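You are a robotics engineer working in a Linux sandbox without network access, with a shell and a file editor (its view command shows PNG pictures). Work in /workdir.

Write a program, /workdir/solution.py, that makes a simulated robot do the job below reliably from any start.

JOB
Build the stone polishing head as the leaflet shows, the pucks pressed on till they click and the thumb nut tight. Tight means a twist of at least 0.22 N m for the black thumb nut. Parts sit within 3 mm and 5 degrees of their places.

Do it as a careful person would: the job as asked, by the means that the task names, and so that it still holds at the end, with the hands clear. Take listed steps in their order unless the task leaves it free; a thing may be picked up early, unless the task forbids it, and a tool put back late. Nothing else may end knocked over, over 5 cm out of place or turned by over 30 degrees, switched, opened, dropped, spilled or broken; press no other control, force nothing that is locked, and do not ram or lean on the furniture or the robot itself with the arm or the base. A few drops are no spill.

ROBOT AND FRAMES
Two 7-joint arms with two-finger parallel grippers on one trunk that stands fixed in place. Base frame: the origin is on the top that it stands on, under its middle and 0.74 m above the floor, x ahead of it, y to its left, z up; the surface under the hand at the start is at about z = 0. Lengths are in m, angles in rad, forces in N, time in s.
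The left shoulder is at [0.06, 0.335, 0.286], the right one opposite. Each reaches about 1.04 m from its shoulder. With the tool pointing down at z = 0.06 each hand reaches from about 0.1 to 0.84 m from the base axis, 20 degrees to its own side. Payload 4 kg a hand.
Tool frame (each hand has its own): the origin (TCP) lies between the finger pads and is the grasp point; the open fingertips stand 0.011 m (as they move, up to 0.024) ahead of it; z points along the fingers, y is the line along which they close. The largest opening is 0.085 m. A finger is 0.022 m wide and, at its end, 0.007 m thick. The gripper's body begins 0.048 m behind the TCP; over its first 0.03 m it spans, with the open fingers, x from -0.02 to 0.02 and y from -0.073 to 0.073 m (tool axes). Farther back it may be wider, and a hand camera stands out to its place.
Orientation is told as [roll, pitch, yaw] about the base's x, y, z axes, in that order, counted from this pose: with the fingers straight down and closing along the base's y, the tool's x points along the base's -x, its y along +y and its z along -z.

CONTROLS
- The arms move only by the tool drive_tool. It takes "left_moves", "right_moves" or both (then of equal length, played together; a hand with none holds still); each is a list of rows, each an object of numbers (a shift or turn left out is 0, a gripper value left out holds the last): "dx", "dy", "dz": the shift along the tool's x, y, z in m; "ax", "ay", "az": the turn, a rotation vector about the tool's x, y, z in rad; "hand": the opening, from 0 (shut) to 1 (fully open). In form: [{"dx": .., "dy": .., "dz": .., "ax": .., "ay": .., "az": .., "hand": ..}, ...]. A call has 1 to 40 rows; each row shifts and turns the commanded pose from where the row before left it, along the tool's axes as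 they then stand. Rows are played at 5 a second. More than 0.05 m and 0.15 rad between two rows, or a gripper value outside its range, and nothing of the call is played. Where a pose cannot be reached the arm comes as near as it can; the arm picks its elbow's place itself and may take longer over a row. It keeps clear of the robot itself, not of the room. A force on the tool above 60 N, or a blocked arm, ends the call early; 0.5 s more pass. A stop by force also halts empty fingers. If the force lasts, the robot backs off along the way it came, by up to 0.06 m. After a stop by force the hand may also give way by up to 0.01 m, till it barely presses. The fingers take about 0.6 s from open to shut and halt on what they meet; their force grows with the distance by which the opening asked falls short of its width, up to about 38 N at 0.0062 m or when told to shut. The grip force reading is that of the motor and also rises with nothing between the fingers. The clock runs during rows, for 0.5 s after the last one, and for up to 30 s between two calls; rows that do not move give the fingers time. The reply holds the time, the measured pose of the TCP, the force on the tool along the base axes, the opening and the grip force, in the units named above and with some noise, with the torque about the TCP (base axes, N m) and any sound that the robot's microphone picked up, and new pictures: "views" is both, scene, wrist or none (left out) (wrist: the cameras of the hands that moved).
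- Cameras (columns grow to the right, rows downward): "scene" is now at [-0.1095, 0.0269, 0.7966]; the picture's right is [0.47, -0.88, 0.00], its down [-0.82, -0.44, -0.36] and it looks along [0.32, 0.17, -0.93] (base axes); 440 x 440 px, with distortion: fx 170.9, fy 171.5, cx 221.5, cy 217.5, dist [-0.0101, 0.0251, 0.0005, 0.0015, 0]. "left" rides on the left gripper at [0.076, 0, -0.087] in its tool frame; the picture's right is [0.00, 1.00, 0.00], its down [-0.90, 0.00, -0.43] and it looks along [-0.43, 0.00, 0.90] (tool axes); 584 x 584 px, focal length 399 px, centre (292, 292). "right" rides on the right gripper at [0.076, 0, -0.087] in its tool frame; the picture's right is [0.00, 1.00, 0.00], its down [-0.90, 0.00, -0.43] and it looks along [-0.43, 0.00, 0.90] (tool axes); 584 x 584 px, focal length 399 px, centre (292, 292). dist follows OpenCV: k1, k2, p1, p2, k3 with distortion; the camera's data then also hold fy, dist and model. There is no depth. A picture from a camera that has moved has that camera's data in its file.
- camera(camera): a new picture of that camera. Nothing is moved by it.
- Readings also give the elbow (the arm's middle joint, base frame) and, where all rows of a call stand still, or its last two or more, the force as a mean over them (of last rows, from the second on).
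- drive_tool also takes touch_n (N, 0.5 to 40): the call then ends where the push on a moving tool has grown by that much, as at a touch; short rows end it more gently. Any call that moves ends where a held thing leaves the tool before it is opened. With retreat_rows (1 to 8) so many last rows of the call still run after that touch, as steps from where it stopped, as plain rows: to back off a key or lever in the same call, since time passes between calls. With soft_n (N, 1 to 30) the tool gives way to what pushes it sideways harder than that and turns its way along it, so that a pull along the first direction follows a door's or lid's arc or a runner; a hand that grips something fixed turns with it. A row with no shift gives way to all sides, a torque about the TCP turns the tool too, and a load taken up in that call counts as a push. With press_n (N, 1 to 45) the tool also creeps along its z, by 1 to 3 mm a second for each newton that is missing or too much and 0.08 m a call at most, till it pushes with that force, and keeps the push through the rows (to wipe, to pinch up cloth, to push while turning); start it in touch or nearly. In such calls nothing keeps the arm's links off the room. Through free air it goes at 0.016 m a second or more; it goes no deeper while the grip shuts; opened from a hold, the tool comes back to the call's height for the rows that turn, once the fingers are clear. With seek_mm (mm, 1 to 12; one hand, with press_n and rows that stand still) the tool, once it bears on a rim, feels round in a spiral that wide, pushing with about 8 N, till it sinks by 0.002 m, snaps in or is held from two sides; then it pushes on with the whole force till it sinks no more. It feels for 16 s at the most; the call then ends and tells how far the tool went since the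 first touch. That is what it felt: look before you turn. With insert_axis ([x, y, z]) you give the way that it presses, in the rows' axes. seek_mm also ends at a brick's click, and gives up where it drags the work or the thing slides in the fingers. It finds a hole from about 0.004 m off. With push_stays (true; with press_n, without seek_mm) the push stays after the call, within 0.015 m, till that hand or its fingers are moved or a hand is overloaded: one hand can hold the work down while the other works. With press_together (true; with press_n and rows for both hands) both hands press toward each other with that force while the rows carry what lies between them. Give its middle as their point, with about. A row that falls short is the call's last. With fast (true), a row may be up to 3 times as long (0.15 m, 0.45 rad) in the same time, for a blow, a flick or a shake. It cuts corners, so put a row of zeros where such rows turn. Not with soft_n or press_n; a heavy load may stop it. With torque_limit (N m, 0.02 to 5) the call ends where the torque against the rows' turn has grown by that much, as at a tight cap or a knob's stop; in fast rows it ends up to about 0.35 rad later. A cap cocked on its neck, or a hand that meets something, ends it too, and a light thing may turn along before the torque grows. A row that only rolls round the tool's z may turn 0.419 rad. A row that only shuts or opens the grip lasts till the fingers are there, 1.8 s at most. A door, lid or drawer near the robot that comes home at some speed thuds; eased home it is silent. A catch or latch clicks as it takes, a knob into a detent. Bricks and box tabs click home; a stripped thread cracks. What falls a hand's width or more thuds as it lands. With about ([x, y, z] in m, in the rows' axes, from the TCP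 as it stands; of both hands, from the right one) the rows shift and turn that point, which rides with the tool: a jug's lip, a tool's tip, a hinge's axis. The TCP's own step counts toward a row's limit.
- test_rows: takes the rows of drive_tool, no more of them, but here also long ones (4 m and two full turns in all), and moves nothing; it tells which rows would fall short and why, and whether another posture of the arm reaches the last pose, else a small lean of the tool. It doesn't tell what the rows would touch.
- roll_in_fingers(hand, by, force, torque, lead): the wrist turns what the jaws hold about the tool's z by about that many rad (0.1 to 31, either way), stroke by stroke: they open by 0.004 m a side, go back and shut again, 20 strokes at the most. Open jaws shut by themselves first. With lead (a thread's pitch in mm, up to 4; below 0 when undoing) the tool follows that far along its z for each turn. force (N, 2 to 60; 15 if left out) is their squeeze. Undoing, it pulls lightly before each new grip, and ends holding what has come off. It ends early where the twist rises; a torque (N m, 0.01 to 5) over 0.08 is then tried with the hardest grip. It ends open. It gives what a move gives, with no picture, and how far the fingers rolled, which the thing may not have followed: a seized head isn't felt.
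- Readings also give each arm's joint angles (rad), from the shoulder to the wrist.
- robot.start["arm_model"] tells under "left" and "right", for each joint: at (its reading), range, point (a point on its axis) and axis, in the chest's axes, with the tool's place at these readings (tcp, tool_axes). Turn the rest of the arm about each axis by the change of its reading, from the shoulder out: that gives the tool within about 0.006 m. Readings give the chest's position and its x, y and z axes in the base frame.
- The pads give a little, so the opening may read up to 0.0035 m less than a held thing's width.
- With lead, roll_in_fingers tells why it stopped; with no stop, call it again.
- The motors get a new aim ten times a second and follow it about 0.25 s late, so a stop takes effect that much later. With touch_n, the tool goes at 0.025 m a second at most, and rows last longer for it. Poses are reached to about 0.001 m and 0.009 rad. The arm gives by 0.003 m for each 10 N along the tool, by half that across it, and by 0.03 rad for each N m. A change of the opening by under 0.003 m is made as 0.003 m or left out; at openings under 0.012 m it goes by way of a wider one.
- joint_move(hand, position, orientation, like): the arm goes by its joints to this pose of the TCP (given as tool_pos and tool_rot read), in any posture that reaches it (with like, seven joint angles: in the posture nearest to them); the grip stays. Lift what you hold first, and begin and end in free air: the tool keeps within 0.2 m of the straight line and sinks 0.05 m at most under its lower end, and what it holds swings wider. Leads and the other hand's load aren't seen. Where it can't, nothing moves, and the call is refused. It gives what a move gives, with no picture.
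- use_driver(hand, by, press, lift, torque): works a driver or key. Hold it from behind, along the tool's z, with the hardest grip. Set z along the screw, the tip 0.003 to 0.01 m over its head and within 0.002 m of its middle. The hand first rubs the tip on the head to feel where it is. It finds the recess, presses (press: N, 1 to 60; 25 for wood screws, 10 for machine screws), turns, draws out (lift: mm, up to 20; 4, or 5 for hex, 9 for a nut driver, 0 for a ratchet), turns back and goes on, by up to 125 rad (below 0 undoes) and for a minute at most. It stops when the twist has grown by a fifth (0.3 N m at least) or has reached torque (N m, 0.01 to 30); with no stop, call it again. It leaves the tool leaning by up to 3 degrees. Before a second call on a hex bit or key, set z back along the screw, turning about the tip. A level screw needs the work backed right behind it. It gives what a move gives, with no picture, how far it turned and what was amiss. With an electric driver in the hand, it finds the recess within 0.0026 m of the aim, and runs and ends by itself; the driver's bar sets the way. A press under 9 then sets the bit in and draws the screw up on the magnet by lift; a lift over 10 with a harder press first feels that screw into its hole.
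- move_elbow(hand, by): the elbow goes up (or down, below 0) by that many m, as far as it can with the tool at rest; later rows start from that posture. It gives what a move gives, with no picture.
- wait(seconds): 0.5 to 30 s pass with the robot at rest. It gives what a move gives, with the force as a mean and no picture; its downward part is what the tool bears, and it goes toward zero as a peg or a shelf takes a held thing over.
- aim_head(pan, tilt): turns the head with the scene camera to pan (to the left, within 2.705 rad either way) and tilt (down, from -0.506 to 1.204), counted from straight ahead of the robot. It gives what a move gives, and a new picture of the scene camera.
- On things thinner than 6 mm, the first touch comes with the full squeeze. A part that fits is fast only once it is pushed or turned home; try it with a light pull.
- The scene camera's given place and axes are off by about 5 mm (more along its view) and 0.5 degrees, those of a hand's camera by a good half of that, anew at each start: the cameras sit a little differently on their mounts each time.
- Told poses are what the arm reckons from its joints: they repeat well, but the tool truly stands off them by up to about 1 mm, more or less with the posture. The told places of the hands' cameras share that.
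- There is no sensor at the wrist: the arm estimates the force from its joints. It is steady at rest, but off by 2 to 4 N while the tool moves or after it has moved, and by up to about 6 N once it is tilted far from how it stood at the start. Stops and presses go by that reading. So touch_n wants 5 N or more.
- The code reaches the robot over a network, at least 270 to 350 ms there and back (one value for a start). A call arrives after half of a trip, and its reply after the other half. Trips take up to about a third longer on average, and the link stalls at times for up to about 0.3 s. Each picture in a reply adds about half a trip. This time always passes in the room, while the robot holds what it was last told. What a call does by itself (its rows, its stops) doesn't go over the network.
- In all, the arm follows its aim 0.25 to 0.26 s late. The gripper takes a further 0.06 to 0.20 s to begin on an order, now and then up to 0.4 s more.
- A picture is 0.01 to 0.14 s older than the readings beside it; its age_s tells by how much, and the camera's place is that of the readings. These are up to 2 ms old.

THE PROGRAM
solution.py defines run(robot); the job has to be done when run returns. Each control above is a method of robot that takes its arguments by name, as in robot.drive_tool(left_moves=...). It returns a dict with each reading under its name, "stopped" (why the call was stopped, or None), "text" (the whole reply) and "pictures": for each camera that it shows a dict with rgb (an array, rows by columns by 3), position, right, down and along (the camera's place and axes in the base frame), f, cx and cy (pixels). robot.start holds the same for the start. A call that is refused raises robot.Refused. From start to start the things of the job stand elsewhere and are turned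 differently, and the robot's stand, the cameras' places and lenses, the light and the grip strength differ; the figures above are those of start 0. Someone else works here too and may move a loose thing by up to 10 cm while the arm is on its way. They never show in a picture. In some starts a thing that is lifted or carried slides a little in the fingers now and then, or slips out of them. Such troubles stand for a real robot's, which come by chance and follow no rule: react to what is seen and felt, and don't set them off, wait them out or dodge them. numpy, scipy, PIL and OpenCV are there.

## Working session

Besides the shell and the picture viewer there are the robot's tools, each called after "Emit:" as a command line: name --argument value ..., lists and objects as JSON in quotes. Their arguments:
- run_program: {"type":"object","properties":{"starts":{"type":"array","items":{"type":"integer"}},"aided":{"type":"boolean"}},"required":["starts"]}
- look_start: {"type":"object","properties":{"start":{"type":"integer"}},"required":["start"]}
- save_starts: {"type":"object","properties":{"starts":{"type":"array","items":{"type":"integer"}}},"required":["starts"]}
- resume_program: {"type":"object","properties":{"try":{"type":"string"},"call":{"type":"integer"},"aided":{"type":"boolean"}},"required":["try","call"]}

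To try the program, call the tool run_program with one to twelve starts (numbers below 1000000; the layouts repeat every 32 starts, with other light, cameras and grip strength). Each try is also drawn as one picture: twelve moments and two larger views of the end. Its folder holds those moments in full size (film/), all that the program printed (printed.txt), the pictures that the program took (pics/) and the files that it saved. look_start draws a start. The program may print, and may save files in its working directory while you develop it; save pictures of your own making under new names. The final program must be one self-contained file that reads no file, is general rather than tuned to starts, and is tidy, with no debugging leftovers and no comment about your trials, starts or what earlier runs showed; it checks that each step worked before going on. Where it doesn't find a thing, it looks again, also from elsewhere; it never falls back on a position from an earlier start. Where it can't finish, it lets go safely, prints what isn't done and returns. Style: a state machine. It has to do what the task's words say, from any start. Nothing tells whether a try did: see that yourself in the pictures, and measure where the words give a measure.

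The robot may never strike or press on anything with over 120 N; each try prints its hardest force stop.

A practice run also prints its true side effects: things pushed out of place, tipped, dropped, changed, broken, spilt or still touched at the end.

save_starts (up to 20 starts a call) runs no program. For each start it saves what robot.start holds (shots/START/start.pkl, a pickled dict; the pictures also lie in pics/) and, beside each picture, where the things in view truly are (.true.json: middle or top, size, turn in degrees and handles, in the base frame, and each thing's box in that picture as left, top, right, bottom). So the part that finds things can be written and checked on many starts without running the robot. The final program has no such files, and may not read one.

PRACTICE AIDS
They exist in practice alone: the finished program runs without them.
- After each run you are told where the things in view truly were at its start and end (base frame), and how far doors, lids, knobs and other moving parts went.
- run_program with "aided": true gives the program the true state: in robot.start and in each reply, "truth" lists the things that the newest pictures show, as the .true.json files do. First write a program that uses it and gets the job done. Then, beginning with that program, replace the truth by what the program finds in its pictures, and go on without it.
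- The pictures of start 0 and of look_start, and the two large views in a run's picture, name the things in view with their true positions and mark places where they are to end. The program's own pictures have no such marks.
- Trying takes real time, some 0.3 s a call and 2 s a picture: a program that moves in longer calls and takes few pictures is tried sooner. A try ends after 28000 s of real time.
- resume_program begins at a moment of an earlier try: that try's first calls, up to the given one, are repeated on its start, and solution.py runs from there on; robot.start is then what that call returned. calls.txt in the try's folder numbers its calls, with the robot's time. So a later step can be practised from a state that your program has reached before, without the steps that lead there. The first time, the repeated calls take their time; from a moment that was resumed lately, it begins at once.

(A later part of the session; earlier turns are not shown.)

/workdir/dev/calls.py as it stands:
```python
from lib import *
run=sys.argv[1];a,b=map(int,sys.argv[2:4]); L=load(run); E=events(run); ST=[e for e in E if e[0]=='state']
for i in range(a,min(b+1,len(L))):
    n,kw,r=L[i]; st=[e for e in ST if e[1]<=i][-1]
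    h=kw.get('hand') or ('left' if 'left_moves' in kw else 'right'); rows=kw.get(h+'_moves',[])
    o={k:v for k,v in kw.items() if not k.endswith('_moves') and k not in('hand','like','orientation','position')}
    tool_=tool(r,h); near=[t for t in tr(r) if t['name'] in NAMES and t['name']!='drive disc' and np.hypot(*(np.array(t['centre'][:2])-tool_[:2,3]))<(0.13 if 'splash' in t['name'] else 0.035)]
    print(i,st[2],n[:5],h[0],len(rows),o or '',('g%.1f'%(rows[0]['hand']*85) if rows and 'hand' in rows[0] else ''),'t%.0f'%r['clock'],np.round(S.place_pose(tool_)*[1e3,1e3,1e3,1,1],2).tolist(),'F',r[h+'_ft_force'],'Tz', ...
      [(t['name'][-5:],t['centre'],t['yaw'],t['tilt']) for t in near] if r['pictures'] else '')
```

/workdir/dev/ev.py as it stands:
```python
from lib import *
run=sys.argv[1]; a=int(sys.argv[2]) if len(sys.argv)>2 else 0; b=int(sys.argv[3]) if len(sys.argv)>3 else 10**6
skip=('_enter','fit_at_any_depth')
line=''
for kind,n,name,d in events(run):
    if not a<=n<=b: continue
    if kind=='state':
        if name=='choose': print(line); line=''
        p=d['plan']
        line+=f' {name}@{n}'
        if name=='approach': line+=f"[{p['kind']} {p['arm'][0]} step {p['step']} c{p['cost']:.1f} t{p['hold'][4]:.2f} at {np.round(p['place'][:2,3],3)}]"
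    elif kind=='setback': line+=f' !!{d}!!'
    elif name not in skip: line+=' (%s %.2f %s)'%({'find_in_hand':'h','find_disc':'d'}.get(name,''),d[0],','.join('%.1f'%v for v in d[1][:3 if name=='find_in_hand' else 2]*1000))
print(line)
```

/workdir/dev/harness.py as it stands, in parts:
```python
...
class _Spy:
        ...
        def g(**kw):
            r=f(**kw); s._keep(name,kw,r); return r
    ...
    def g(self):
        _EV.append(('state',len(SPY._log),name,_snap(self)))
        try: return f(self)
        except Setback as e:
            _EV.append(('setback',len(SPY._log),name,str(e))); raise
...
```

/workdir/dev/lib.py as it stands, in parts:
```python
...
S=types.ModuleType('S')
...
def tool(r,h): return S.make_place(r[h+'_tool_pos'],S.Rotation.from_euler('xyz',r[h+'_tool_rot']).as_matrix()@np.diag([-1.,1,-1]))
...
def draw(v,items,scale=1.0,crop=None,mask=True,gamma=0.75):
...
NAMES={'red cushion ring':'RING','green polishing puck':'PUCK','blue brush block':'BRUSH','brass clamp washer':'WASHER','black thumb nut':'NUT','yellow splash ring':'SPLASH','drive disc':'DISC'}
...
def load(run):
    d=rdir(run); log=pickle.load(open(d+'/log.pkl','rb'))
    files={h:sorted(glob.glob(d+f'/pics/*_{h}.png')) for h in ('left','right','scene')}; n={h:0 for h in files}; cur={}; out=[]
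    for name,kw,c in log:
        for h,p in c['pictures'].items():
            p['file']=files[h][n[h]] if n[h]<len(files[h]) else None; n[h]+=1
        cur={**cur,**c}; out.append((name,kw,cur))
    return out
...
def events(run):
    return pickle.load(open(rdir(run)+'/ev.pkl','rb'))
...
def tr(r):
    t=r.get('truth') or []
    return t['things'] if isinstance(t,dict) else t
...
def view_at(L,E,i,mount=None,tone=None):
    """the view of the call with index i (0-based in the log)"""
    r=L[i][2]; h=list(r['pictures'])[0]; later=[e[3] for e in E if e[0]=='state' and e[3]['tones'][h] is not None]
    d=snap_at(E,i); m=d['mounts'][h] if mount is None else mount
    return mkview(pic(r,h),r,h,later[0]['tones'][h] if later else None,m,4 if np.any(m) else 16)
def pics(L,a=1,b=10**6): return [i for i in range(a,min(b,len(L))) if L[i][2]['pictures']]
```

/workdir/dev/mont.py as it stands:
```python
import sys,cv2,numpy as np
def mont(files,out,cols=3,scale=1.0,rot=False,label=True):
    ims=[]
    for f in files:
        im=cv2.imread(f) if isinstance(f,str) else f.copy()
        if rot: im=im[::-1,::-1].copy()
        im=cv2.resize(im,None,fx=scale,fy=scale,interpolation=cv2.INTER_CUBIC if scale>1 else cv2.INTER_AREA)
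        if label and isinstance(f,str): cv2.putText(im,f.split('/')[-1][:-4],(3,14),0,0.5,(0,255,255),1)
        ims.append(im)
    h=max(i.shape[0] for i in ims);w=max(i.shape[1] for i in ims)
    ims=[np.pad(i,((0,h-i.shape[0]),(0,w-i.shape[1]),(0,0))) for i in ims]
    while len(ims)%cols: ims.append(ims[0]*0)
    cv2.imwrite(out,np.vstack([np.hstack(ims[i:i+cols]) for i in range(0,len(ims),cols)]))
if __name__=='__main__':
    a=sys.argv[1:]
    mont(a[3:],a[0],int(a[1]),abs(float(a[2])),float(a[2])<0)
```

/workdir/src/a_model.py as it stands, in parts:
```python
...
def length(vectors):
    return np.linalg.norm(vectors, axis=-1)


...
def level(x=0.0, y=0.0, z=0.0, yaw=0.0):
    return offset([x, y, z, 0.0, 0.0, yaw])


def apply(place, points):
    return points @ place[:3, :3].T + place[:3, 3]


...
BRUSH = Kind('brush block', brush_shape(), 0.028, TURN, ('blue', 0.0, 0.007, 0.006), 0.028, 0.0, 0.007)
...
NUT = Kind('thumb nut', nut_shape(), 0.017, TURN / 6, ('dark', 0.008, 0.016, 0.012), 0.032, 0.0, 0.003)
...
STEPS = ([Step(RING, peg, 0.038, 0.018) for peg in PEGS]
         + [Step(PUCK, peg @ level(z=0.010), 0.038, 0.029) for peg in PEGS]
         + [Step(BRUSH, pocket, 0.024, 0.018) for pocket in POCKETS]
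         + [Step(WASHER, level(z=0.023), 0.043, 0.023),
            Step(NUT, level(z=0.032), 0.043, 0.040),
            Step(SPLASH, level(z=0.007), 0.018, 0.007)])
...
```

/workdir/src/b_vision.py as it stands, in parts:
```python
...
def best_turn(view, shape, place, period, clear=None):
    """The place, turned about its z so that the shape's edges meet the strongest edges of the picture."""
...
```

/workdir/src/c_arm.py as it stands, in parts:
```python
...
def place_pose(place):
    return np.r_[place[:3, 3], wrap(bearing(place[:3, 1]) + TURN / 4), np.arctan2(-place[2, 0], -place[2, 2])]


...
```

View /workdir/dev/m.png

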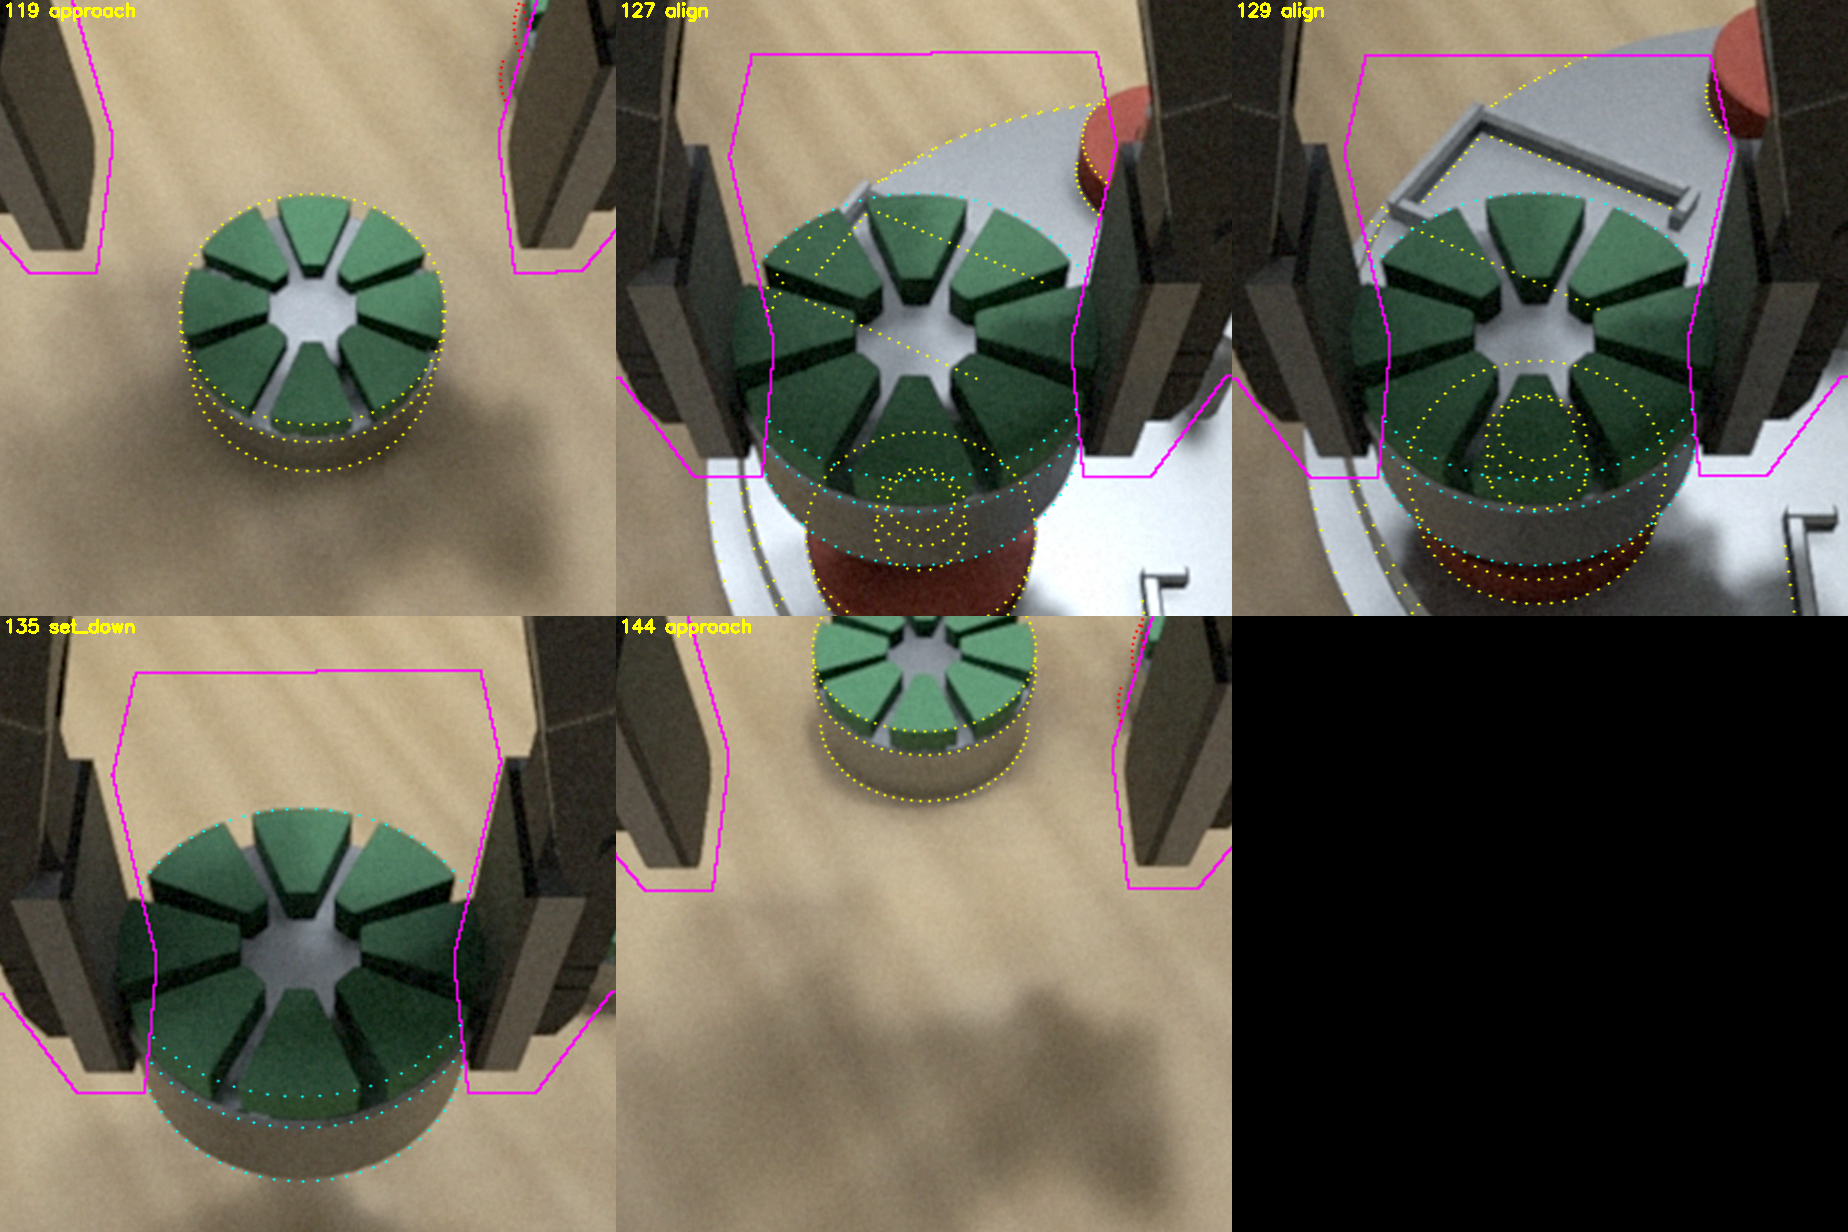

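```bash
cd /workdir && sed -n '215,219p' runs/011_start0/calls.txt | cut -c1-150; cat > solution.py <<'E'
def run(robot):
    def show(tag,r): print(tag,r['right_tool_pos'],r['right_ft_force'],r['right_grip_width'],(r['stopped'] or '')[:40],[l for l in r['text'].split('\n') if 'heard' in l])
    show('start',robot.drive_tool(right_moves=[{}]*3))
    for k in range(9):
        r=robot.drive_tool(right_moves=[{'dz':0.002},{},{},{}]); show(2*k+2,r)
        if 'heard' in r['text']: break
    r=robot.drive_tool(right_moves=[{'dz':-0.02},{'dz':-0.03},{}],views='wrist'); show('up',r)
    print([(t['name'],t['centre'],t['tilt']) for t in r['truth'] if 'puck' in t['name']])
E
python3 dev/ev.py 11:18 | grep -n '!!' | cut -c1-420
```

```text
215 434.6 s drive_tool
216 436.1 s drive_tool
217 438.7 s drive_tool
218 442.4 s drive_tool
219 444.1 s drive_tool
9: choose@155 approach@155[puck l step 4 c0.5 t-0.10 at [ 0.297 -0.334]] ( 0.54 0.4,0.8) grasp@159 carry@163 align@167 (h 0.45 0.4,0.4,-0.0) (h 0.66 0.8,0.4,3.1) (d 0.67 0.4,-0.0) (h 0.43 2.5,-0.1,0.1) (h 0.70 0.5,0.1,3.4) (d 0.77 -0.2,0.1) (h 0.47 -0.0,-0.1,-0.0) (h 0.69 -2.1,-0.0,3.0) (d 0.64 0.1,0.0) insert@174 !!the puck did not go in!! recover@175 carry@175 set_down@180 (h 0.35 0.0,-0.2,0.1) (h 0.82 -3.9,-0.3,2.
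10: choose@185 approach@185[puck l step 4 c0.5 t0.10 at [ 0.297 -0.333]] ( 0.61 1.1,-3.4) grasp@191 carry@195 align@200 (h 0.33 1.0,0.1,0.0) (h 0.69 -1.2,0.1,5.0) (d 0.63 -0.6,-0.3) (h 0.43 0.8,-0.2,0.1) (h 0.74 -1.6,-0.1,5.4) (d 0.74 0.4,0.1) insert@204 !!the puck did not go in!! recover@205 carry@205 set_down@209 (h 0.57 -0.1,0.5,0.2) (h 0.86 -2.3,0.6,5.0)
14: choose@279 approach@282[brush block r step 6 c0.6 t0.00 at [ 0.447 -0.276]] ( 0.73 2.1,-1.2) grasp@286 carry@290 align@294 (h 0.72 -0.9,0.2,0.1) (h 0.81 -4.4,0.2,3.0) (d 0.65 -0.4,-0.9) (h 0.44 0.5,0.1,0.0) (h 0.64 8.3,0.1,5.0) (d 0.69 0.3,0.5) insert@298 !!the brush block did not go in!! recover@299 carry@299 set_down@303 (h 0.58 -0.2,-0.3,0.1) (h 0.81 -4.4,-0.5,3.7)
16: choose@331 approach@331[washer r step 9 c1.0 t0.10 at [ 0.279 -0.097]] ( 0.76 1.3,1.7) grasp@335 carry@339 align@342 (h 0.70 -0.8,0.3,0.1) (h 0.72 -0.8,0.2,-0.1) (d 0.61 0.1,0.0) (h 0.75 0.6,-0.2,0.1) (h 0.76 0.7,-0.2,-0.1) (d 0.63 0.0,0.2) insert@346 !!the washer did not go in!! recover@347 carry@347 set_down@349 (h 0.72 -0.7,0.1,0.0) (h 0.75 -0.6,0.1,-0.4)
17: choose@354 approach@354[washer r step 9 c1.0 t0.10 at [ 0.279 -0.099]] ( 0.75 1.9,-0.0) grasp@359 carry@363 align@366 (h 0.72 0.1,-0.1,0.1) (h 0.74 0.1,-0.1,-0.1) (d 0.52 0.2,0.0) (h 0.70 -0.2,-0.2,-0.1) (h 0.72 -0.0,-0.3,-0.6) (d 0.51 -0.0,0.1) insert@370 !!the washer did not go in!! recover@371 carry@371 set_down@373 (h 0.71 -0.2,0.2,0.1) (h 0.74 -0.1,0.1,-0.3)
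19: choose@404 approach@408[thumb nut l step 10 c0.8 t0.00 at [ 0.074 -0.141]] ( 0.10 0.4,-0.5) !!the thumb nut is not where it was!! recover@414
21: choose@474 approach@474[splash ring l step 11 c0.3 t0.10 at [0.287 0.439]] ( 0.90 2.3,2.4) !!the splash ring is not where it was!! recover@479
23: choose@484 approach@484[splash ring l step 11 c0.3 t0.10 at [0.287 0.438]] ( 0.87 -3.7,-3.6) !!the splash ring is not where it was!! recover@489
25: choose@493 approach@493[splash ring l step 11 c0.3 t0.10 at [0.286 0.438]] ( 0.86 -3.4,-3.4) !!the splash ring is not where it was!! recover@497
27: choose@502 approach@502[splash ring l step 11 c0.3 t0.10 at [0.286 0.438]] ( 0.83 0.9,1.9) !!the splash ring is not where it was!! recover@507
29: choose@511 approach@511[splash ring l step 11 c0.3 t0.10 at [0.286 0.438]] ( 0.31 1.9,0.3) !!the splash ring is not where it was!! recover@515
31: choose@520 approach@520[splash ring l step 11 c0.3 t0.10 at [0.286 0.439]] ( 0.88 -2.9,-2.4) !!the splash ring is not where it was!! recover@525
33: choose@530 approach@530[splash ring l step 11 c0.3 t0.10 at [0.286 0.439]] ( 0.89 0.4,2.6) !!the splash ring is not where it was!! recover@535
35: choose@539 approach@539[splash ring l step 11 c0.3 t0.10 at [0.286 0.438]] ( 0.87 -3.1,-3.0) !!the splash ring is not where it was!! recover@543 give_up@543
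```

Emit:
resume_program --try "011_start0" --call 217 --aided true

```text
start 0: the program ran to its end; ended at 454 s after 9 calls; force stops 0; side effects: none; picture: runs/012_start0/film.png
truly, at the start (base frame, m): drive disc middle [0.3, 0.25, 0.022], turned -89.0 degrees; red cushion ring middle [0.405, 0.015, 0.005], turned 39.0 degrees; red cushion ring middle [0.094, 0.154, 0.005], turned 42.0 degrees; red cushion ring middle [0.218, -0.132, 0.005], turned 33.0 degrees; blue brush block middle [0.462, -0.109, 0.017], turned 128.0 degrees; blue brush block middle [0.096, 0.004, 0.017], turned 57.0 degrees; blue brush block middle [0.581, -0.152, 0.017], turned -154.0 degrees; brass clamp washer middle [0.37, -0.198, 0.005], turned -111.0 degrees; yellow splash ring middle [0.283, 0.508, 0.014], turned -82.0 degrees; green polishing puck middle [0.182, -0.014, 0.011], turned 93.0 degrees; green polishing puck middle [0.499, -0.005, 0.011], turned -142.0 degrees; green polishing puck middle [0.282, 0.015, 0.011], turned -166.0 degrees; black thumb nut middle [0.066, -0.127, 0.008], turned 76.0 degrees; polishing head leaflet middle [0.614, 0.303, 0.133], turned -71.0 degrees; blue lens middle [0.364, -0.425, 0.013], turned -90.0 degrees; white reflector middle [0.292, -0.425, 0.015], turned -90.0 degrees
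truly, at the end (base frame, m): drive disc middle [0.3, 0.25, 0.022], turned -89.0 degrees; red cushion ring middle [0.369, 0.252, 0.023], turned 78.0 degrees; red cushion ring middle [0.263, 0.311, 0.023], turned 126.0 degrees; blue brush block middle [0.462, -0.109, 0.017], turned 128.0 degrees; blue brush block middle [0.096, 0.004, 0.017], turned 57.0 degrees; blue brush block middle [0.581, -0.152, 0.017], turned -154.0 degrees; brass clamp washer middle [0.37, -0.198, 0.005], turned -111.0 degrees; yellow splash ring middle [0.283, 0.508, 0.014], turned -82.0 degrees; green polishing puck middle [0.182, -0.014, 0.011], turned 93.0 degrees; green polishing puck middle [0.266, 0.189, 0.039], turned -142.0 degrees; green polishing puck middle [0.247, -0.048, 0.011], turned -166.0 degrees; black thumb nut middle [0.066, -0.127, 0.008], turned 76.0 degrees; polishing head leaflet middle [0.614, 0.303, 0.133], turned -71.0 degrees
start [0.2674, 0.1901, 0.0754] [-1.1, -1.8, 0.2] 0.0221  []
2 [0.2672, 0.19, 0.0753] [-0.5, -1.7, 2.6] 0.0221  []
4 [0.2673, 0.1902, 0.0752] [-1.6, -3.6, 6.4] 0.0221  []
6 [0.2672, 0.1903, 0.0751] [-1.2, -4.1, 9.4] 0.0223  []
8 [0.2673, 0.1902, 0.0751] [-1.8, -4.0, 12.3] 0.0223  []
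10 [0.2673, 0.1903, 0.075] [-2.3, -5.1, 15.7] 0.0223  []
12 [0.2674, 0.1907, 0.0748] [-2.8, -6.1, 18.9] 0.0228  []
14 [0.2671, 0.1905, 0.074] [-3.4, -6.9, 20.1] 0.0228  ['heard: snap']
up [0.2676, 0.1897, 0.1116] [-0.2, 0.7, -0.8] 0.0221  []
[('green polishing puck', [0.182, -0.014, 0.011], 0), ('green polishing puck', [0.266, 0.189, 0.039], 0), ('green polishing puck', [0.247, -0.048, 0.011], 0)]
```

```bash
cd /workdir/dev && cat >> lib.py <<'E'
def true_places(r):
    """(kind, place, tilt_deg) for the truth of one reply; the tilt's direction is unknown"""
    out=[]
    for t in tr(r):
        if t['name'] in NAMES:
            k=getattr(S,NAMES[t['name']]); H={'RING':10,'PUCK':22,'BRUSH':34,'WASHER':9,'NUT':16,'SPLASH':28,'DISC':43}[NAMES[t['name']]]/1000
            pl=S.level(*t['centre'][:2],(t['foot_top_z'][0]+t['foot_top_z'][1])/2-H/2,np.radians(t['yaw']))
            if k is S.BRUSH: pl=pl@S.level(0.0135)
            if k is S.DISC: pl=pl@S.level(yaw=np.pi/2)
            out.append((k,pl,t['tilt']))
    return out
E
cat > slides.py <<'E'
from lib import *
for run in sys.argv[1:]:
    L=load(run);E=events(run); ST=[e for e in E if e[0]=='state']; last=None
    for i in pics(L):
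        cur=[e for e in ST if e[1]<=i][-1]; d=cur[3]
        if d['held'] is None: continue
        r=L[i][2]; h=d['arm']; T=tool(r,h); g=[e for e in ST if e[1]<=i and e[2]=='grasp'][-1]; h0=[e for e in ST if e[1]>g[1]][0][3]['held']
        p=T@h0; c=[(S.length(q[:3,3]-p[:3,3]),q,t) for k,q,t in true_places(r) if k.name==d['plan']['kind']]
        if not c: continue
        _,q,t=min(c,key=lambda x:x[0]); fr=S.level(yaw=S.place_pose(T)[3])[:3,:3]
        if g[1]!=last: print(); print(run,g[1],d['plan']['kind'],'t%.1f'%d['plan']['hold'][4],end=': '); last=g[1]
        print(i,np.round((q[:3,3]-p[:3,3])@fr*1000,1).tolist(),t,end=' | ')
E
python3 slides.py 11:18
```

```text
11:18 37 cushion ring t0.0: 44 [-0.2, 0.6, 0.4] 0 | 47 [0.3, 0.0, -0.2] 0 | 
11:18 70 cushion ring t0.0: 77 [-0.7, -0.7, 0.3] 1 | 79 [-0.3, -0.3, 0.2] 1 | 
11:18 92 cushion ring t0.3: 100 [0.4, -0.1, 0.0] 0 | 102 [-0.3, -0.2, -0.2] 0 | 
11:18 112 puck t0.0: 119 [0.6, -0.1, -0.4] 1 | 122 [-0.3, 0.3, 0.4] 0 | 
11:18 138 puck t0.1: 145 [-0.7, -0.4, 0.4] 1 | 148 [-0.3, 0.2, 0.2] 0 | 
11:18 159 puck t-0.1: 167 [-0.3, -0.4, -2.0] 1 | 169 [-0.5, -0.3, -1.6] 2 | 172 [-0.2, -0.4, -2.2] 1 | 180 [-0.2, 0.2, -1.7] 3 | 
11:18 191 puck t0.1: 200 [-0.2, 0.1, -4.1] 1 | 202 [-0.6, 0.5, -4.2] 2 | 209 [-0.6, 0.4, -3.9] 1 | 
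11:18 220 puck t-0.1: 230 [-0.2, 0.4, 0.0] 0 | 232 [-0.7, 0.3, 0.4] 0 | 
11:18 243 brush block t0.0: 251 [0.5, -0.5, -0.4] 0 | 253 [0.9, 0.3, -0.4] 0 | 
11:18 264 brush block t0.1: 271 [-0.3, -0.0, -0.0] 1 | 273 [0.4, -0.5, -0.2] 0 | 
11:18 286 brush block t0.0: 294 [0.4, 1.0, 0.4] 1 | 296 [0.3, 1.0, 0.4] 1 | 303 [0.1, 0.0, -0.5] 0 | 
11:18 313 brush block t0.2: 321 [0.6, 0.1, 0.3] 1 | 323 [0.5, 0.5, -0.3] 0 | 325 [0.9, -0.1, -0.0] 0 | 
11:18 335 washer t0.1: 342 [0.6, 0.8, -0.0] 1 | 344 [0.7, 0.7, 0.3] 0 | 349 [0.6, -0.2, 0.3] 0 | 
11:18 359 washer t0.1: 366 [0.8, 0.7, -0.0] 0 | 368 [0.4, 0.9, 0.2] 0 | 373 [1.3, 0.5, 0.1] 0 | 
11:18 383 washer t0.1: 393 [-0.4, -0.9, -3.8] 0 | 396 [0.1, -0.7, -3.3] 0 | 398 [-0.2, -1.3, -3.1] 2 | 
11:18 420 thumb nut t0.0: 427 [0.1, -0.3, -0.4] 0 | 429 [-0.3, -0.4, 0.2] 0 | 
```

```bash
cd /workdir/dev && cat > t3.py <<'E'
from lib import *
ims=[]
for run in ('11:18','11:0'):
  L=load(run);E=events(run); ST=[e for e in E if e[0]=='state']
  for i in pics(L):
    cur=[e for e in ST if e[1]<=i][-1]; d=cur[3]; nxt=([e for e in ST if e[1]>i] or [cur])[0]
    if not d['plan'] or d['plan']['kind']!='brush block' or cur[2] not in('approach','align') or nxt[2]=='recover': continue
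    if cur[2]=='align' and i!=pics(L,cur[1])[0]: continue
    r=L[i][2]; v=view_at(L,E,i); p=nxt[3]['plan']['place'] if cur[2]=='approach' else tool(r,d['arm'])@d['held']
    im=draw(v,[(S.BRUSH.shape,p)],2.6 if cur[2]=='approach' else 2.0,(S.apply(p,np.array([-.012,0,.012])),230 if cur[2]=='approach' else 299),mask=False,gamma=.55); cv2.putText(im,f'{run} {i}',(3,20),0,.7,(0,255,255),2); ims.append(im)
print(len(ims)); mont([ims[k] for k in (0,1,2,3,4,5)],'m.png',3)
E
python3 t3.py
```

```text
16
```

View /workdir/dev/m.png

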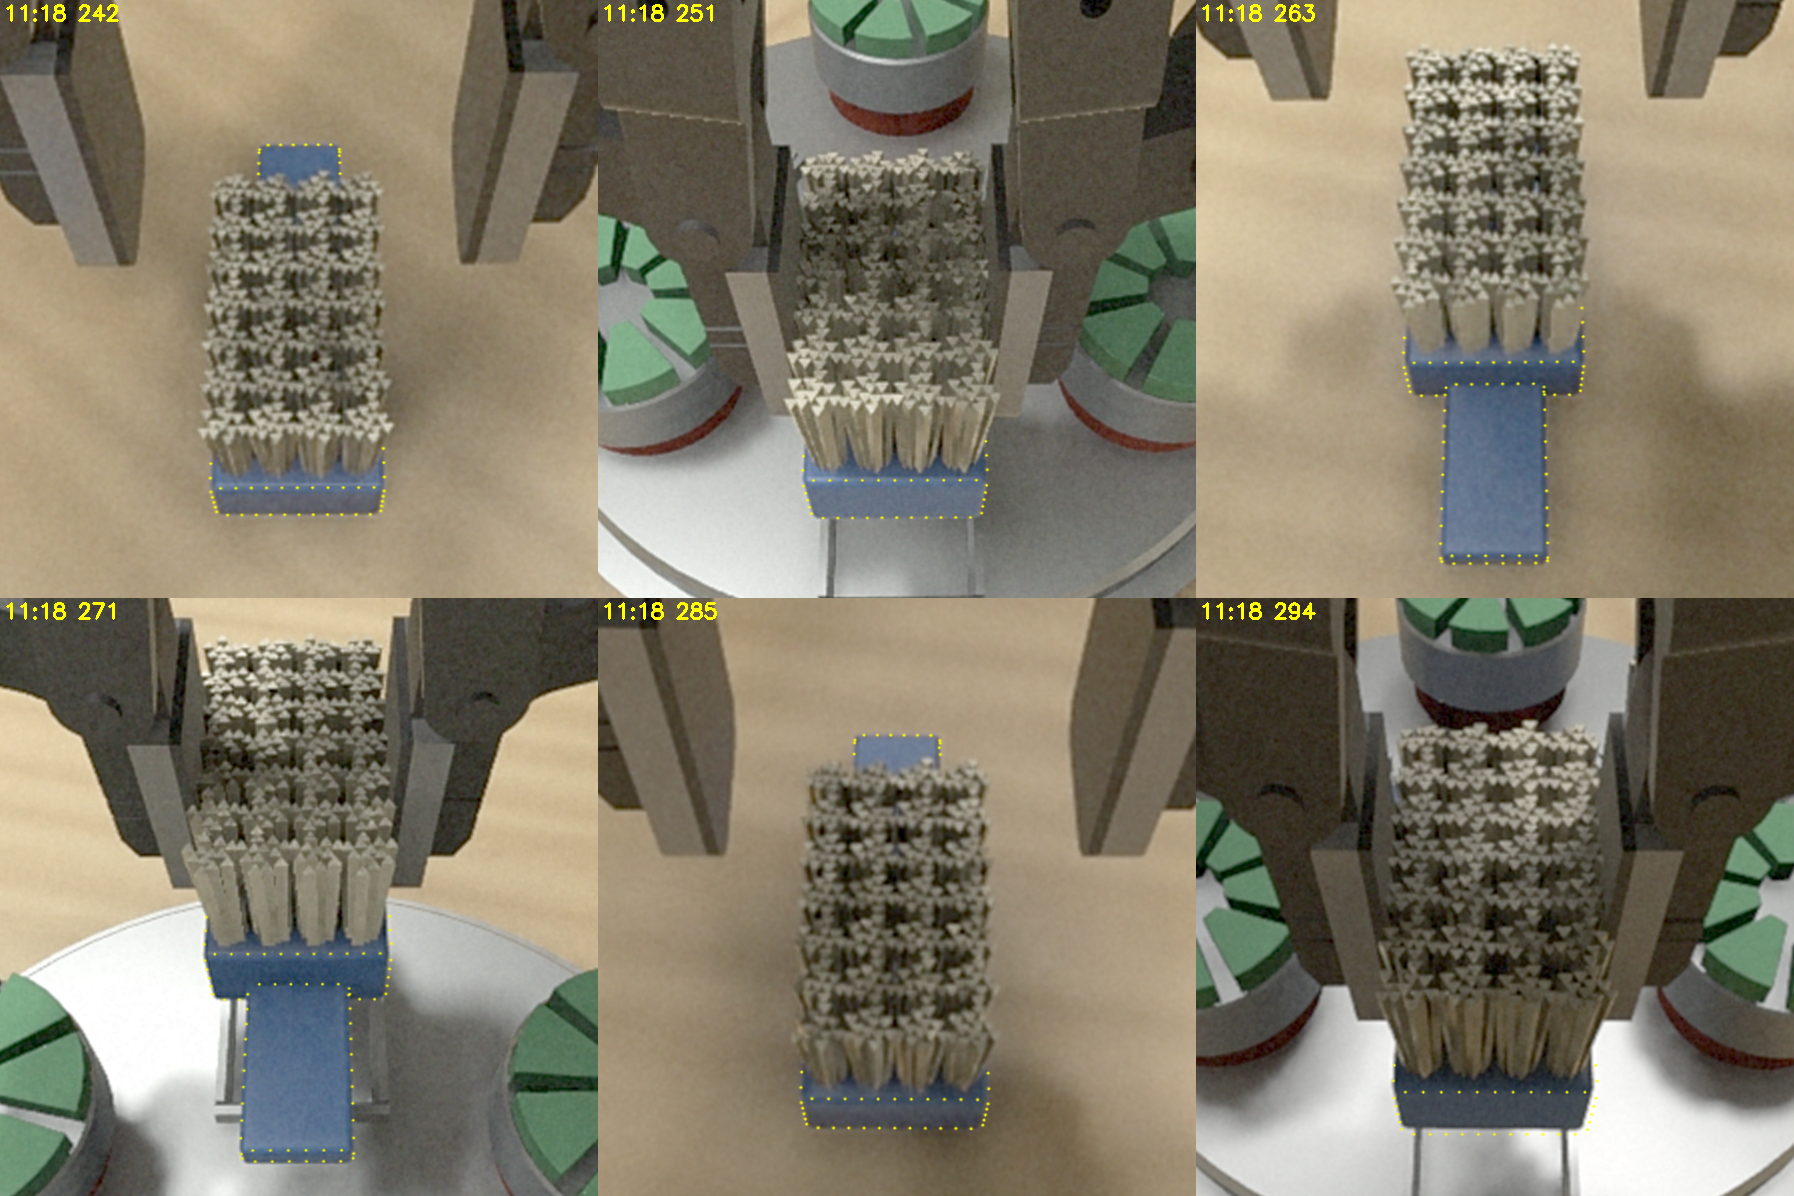

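```bash
cd /workdir/dev && cat > t3.py <<'E'
from lib import *
ims=[]
for run in ('11:18','11:0'):
  L=load(run);E=events(run); ST=[e for e in E if e[0]=='state']
  for i in pics(L):
    cur=[e for e in ST if e[1]<=i][-1]; d=cur[3]; nxt=([e for e in ST if e[1]>i] or [cur])[0]
    if not d['plan'] or d['plan']['kind']!='thumb nut' or cur[2] not in('approach','align','check') or nxt[2]=='recover': continue
    if cur[2]=='align' and i!=pics(L,cur[1])[0]: continue
    r=L[i][2]; v=view_at(L,E,i); p=nxt[3]['plan']['place'] if cur[2]=='approach' else tool(r,d['arm'])@d['held'] if cur[2]=='align' else S.best_turn(v,S.NUT.shape,nxt[3]['disc']@S.STEPS[10].site,S.NUT.period)
    im=draw(v,[(S.NUT.shape,p)],5 if cur[2]!='align' else 4.0,(S.apply(p,np.array([0,0,.008])),120 if cur[2]!='align' else 150),mask=False,gamma=.45); cv2.putText(im,f'{run} {i}',(3,20),0,.7,(0,255,255),2); ims.append(im)
print(len(ims)); mont(ims,'m.png',3)
E
python3 t3.py; python3 calls.py 11:18 344 346 | cut -c1-230;  python3 calls.py 11:18 368 370 | cut -c1-230; python3 calls.py 11:18 296 298 | cut -c1-230
```

```text
6
344 align drive r 1 {'views': 'wrist'}  t710 [332.3, 119.9, 69.6, 1.21, 0.1] F [0.2, 0.1, -1.0] Tz 0.19 w54.4   [('asher', [0.332, 0.121, 0.051], 173.0, 0)]
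345 align drive r 2   t712 [332.9, 121.2, 68.8, 1.21, 0.1] F [-0.2, -0.8, -0.9] Tz 0.11 w54.4   
346 insert drive r 15 {'touch_n': 8.0}  t714 [333.1, 121.0, 66.2, 1.21, 0.1] F [0.2, -0.2, 0.0] Tz 0.23 w54.4 stopped in row 5 (right hand): the force on the tool changed by as much as was asked; the commanded pose now l  
368 align drive r 1 {'views': 'wrist'}  t751 [333.5, 120.4, 68.6, 0.68, 0.1] F [0.6, 0.5, -0.9] Tz -0.03 w54.1   [('asher', [0.333, 0.121, 0.051], 143.0, 0)]
369 align drive r 2   t752 [333.6, 120.3, 68.9, 0.68, 0.11] F [0.7, 0.5, -0.8] Tz -0.07 w54.1   
370 insert drive r 15 {'touch_n': 8.0}  t754 [333.2, 120.5, 64.5, 0.68, 0.11] F [-0.8, 2.2, -1.9] Tz -0.01 w54.1 stopped in row 6 (right hand): the force on the tool changed by as much as was asked; the commanded pose now l  
296 align drive r 1 {'views': 'wrist'}  t627 [356.8, 184.1, 58.7, 1.21, 0.0] F [-0.1, 0.8, 1.2] Tz 0.34 w28.0   [('block', [0.351, 0.172, 0.044], 69.0, 1)]
297 align drive r 2   t628 [356.7, 184.3, 58.6, 1.21, -0.0] F [0.5, -0.1, 0.0] Tz 0.21 w28.0   
298 insert drive r 8 {'touch_n': 8.0}  t631 [357.2, 184.9, 53.6, 1.21, -0.01] F [0.1, -0.6, 2.2] Tz 0.24 w28.0 stopped in row 7 (right hand): the force on the tool changed by as much as was asked; the commanded pose now l  
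```

View /workdir/dev/m.png

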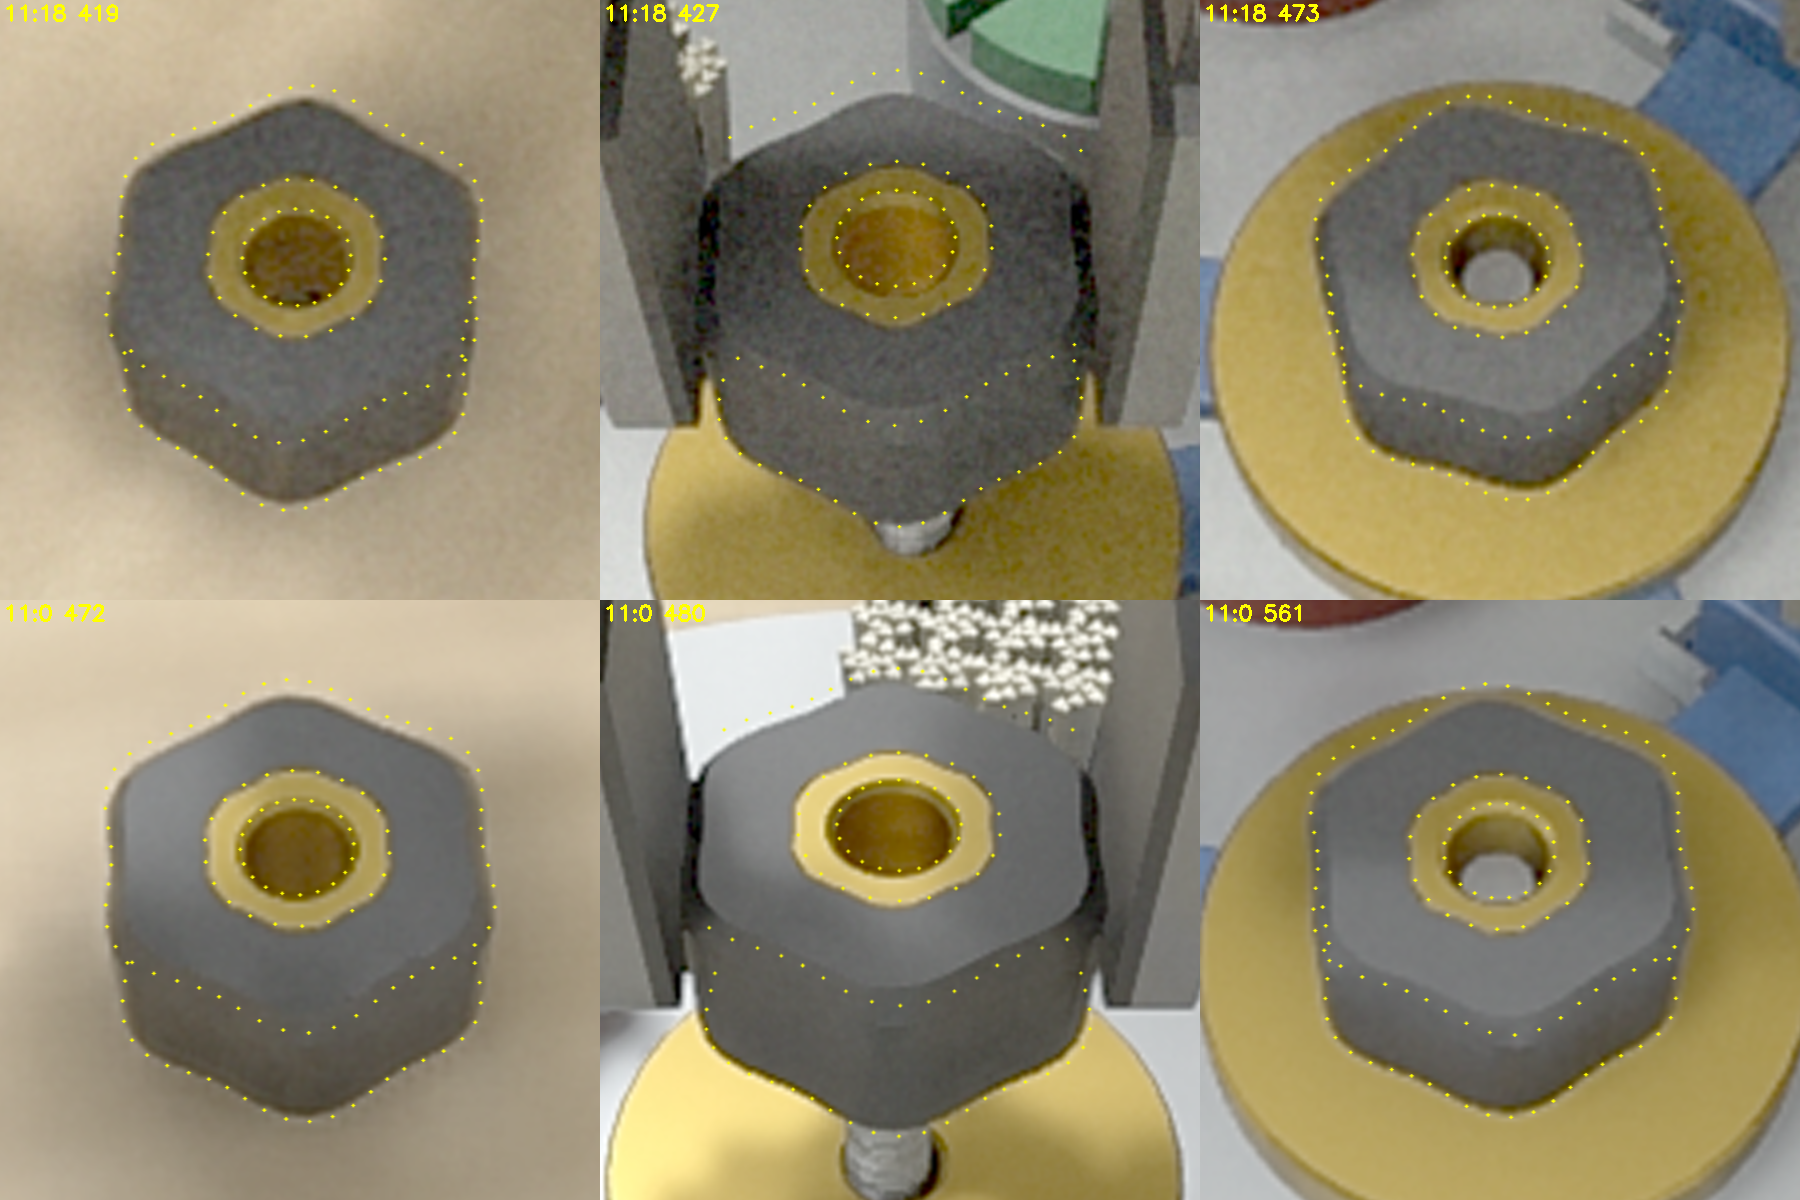

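```bash
cd /workdir && cat > solution.py <<'E'
import numpy as np
def run(robot):
    def show(tag,r): print(tag,r['clock'],r['right_tool_pos'],r['right_tool_rot'],r['right_ft_force'],r['right_grip_width'],[l for l in r['text'].split('\n') if not l.startswith(('chest','head','left','right','clock','truth'))])
    show('start',robot.drive_tool(right_moves=[{}]*3))
    ax=[float(np.sin(0.1)),0,float(np.cos(0.1))]
    show('seek',robot.drive_tool(right_moves=[{}]*3,press_n=12,seek_mm=3,insert_axis=ax))
    show('rest',robot.drive_tool(right_moves=[{}]*3))
    for k in range(3):
        show('up2',robot.drive_tool(right_moves=[{'dz':-0.002*ax[2],'dx':-0.002*ax[0]},{},{}]))
    r=robot.drive_tool(right_moves=[{}],views='wrist')
    print([(t['name'],t['centre'],t['tilt']) for t in r['truth'] if 'washer' in t['name']])
E
```

```text
(no output)
```

Emit:
resume_program --try "011_start18" --call 346 --aided true

```text
start 18: the program ran to its end; ended at 726 s after 7 calls; force stops 0; side effects: ph clamp is still touched; picture: runs/013_start18/film.png
truly, at the start (base frame, m): drive disc middle [0.332, 0.121, 0.022], turned 159.0 degrees; red cushion ring middle [0.414, -0.085, 0.005], turned 87.0 degrees; red cushion ring middle [0.222, -0.182, 0.005], turned -24.0 degrees; red cushion ring middle [0.071, -0.224, 0.005], turned -115.0 degrees; blue brush block middle [0.453, -0.165, 0.017], turned -142.0 degrees; blue brush block middle [0.332, -0.181, 0.017], turned -171.0 degrees; blue brush block middle [0.434, -0.277, 0.017], turned 6.0 degrees; brass clamp washer middle [0.279, -0.097, 0.005], turned 153.0 degrees; yellow splash ring middle [0.286, 0.439, 0.014], turned -125.0 degrees; green polishing puck middle [0.1, -0.033, 0.011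], turned -165.0 degrees; green polishing puck middle [0.252, -0.256, 0.011], turned 170.0 degrees; green polishing puck middle [0.297, -0.334, 0.011], turned -91.0 degrees; black thumb nut middle [0.082, -0.14, 0.008], turned -32.0 degrees; polishing head leaflet middle [0.628, 0.066, 0.133], turned -84.0 degrees; blue lens middle [0.364, -0.525, 0.013], turned -90.0 degrees; white reflector middle [0.292, -0.525, 0.015], turned -90.0 degrees
truly, at the end (base frame, m): drive disc middle [0.332, 0.121, 0.022], turned 159.0 degrees; red cushion ring middle [0.308, 0.056, 0.023], turned 126.0 degrees; red cushion ring middle [0.401, 0.132, 0.023], turned 55.0 degrees; red cushion ring middle [0.289, 0.175, 0.023], turned 144.0 degrees; blue brush block middle [0.367, 0.078, 0.035], turned -50.0 degrees; blue brush block middle [0.279, 0.112, 0.035], turned -171.0 degrees; blue brush block middle [0.352, 0.172, 0.035], turned 69.0 degrees; brass clamp washer middle [0.333, 0.121, 0.034], turned 174.0 degrees; yellow splash ring middle [0.286, 0.439, 0.014], turned -125.0 degrees; green polishing puck middle [0.308, 0.055, 0.039], turned -163.0 degrees; green polishing puck middle [0.401, 0.132, 0.039], turned -150.0 degrees; green polishing puck middle [0.288, 0.175, 0.039], turned -150.0 degrees; black thumb nut middle [0.082, -0.14, 0.008], turned -32.0 degrees; polishing head leaflet middle [0.628, 0.066, 0.133], turned -84.0 degrees
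start 715.0 [0.3332, 0.1213, 0.066] [-0.003, -0.103, -1.936] [0.2, -0.3, 0.6] 0.0544 []
seek 718.9 [0.3334, 0.1201, 0.0471] [-0.002, -0.098, -1.936] [-0.1, -0.1, -0.5] 0.0541 ['the right tool went since the first touch: [0.0004, -0.0011, -0.0186]', 'stopped in row 3 (right hand): it sank and bears again, or is held from two sides; the commanded pose is now the measured one']
rest 720.4 [0.3334, 0.1202, 0.0471] [-0.002, -0.1, -1.936] [0.5, 0.2, 0.9] 0.0541 []
up2 721.9 [0.3333, 0.12, 0.049] [-0.002, -0.098, -1.936] [0.6, -0.2, -1.4] 0.0541 []
up2 723.4 [0.3332, 0.12, 0.0511] [-0.002, -0.098, -1.936] [0.2, 0.3, -2.6] 0.0541 []
up2 724.9 [0.3333, 0.12, 0.053] [-0.002, -0.098, -1.936] [0.5, 1.1, -3.2] 0.0541 []
[('brass clamp washer', [0.333, 0.121, 0.035], 0)]
```

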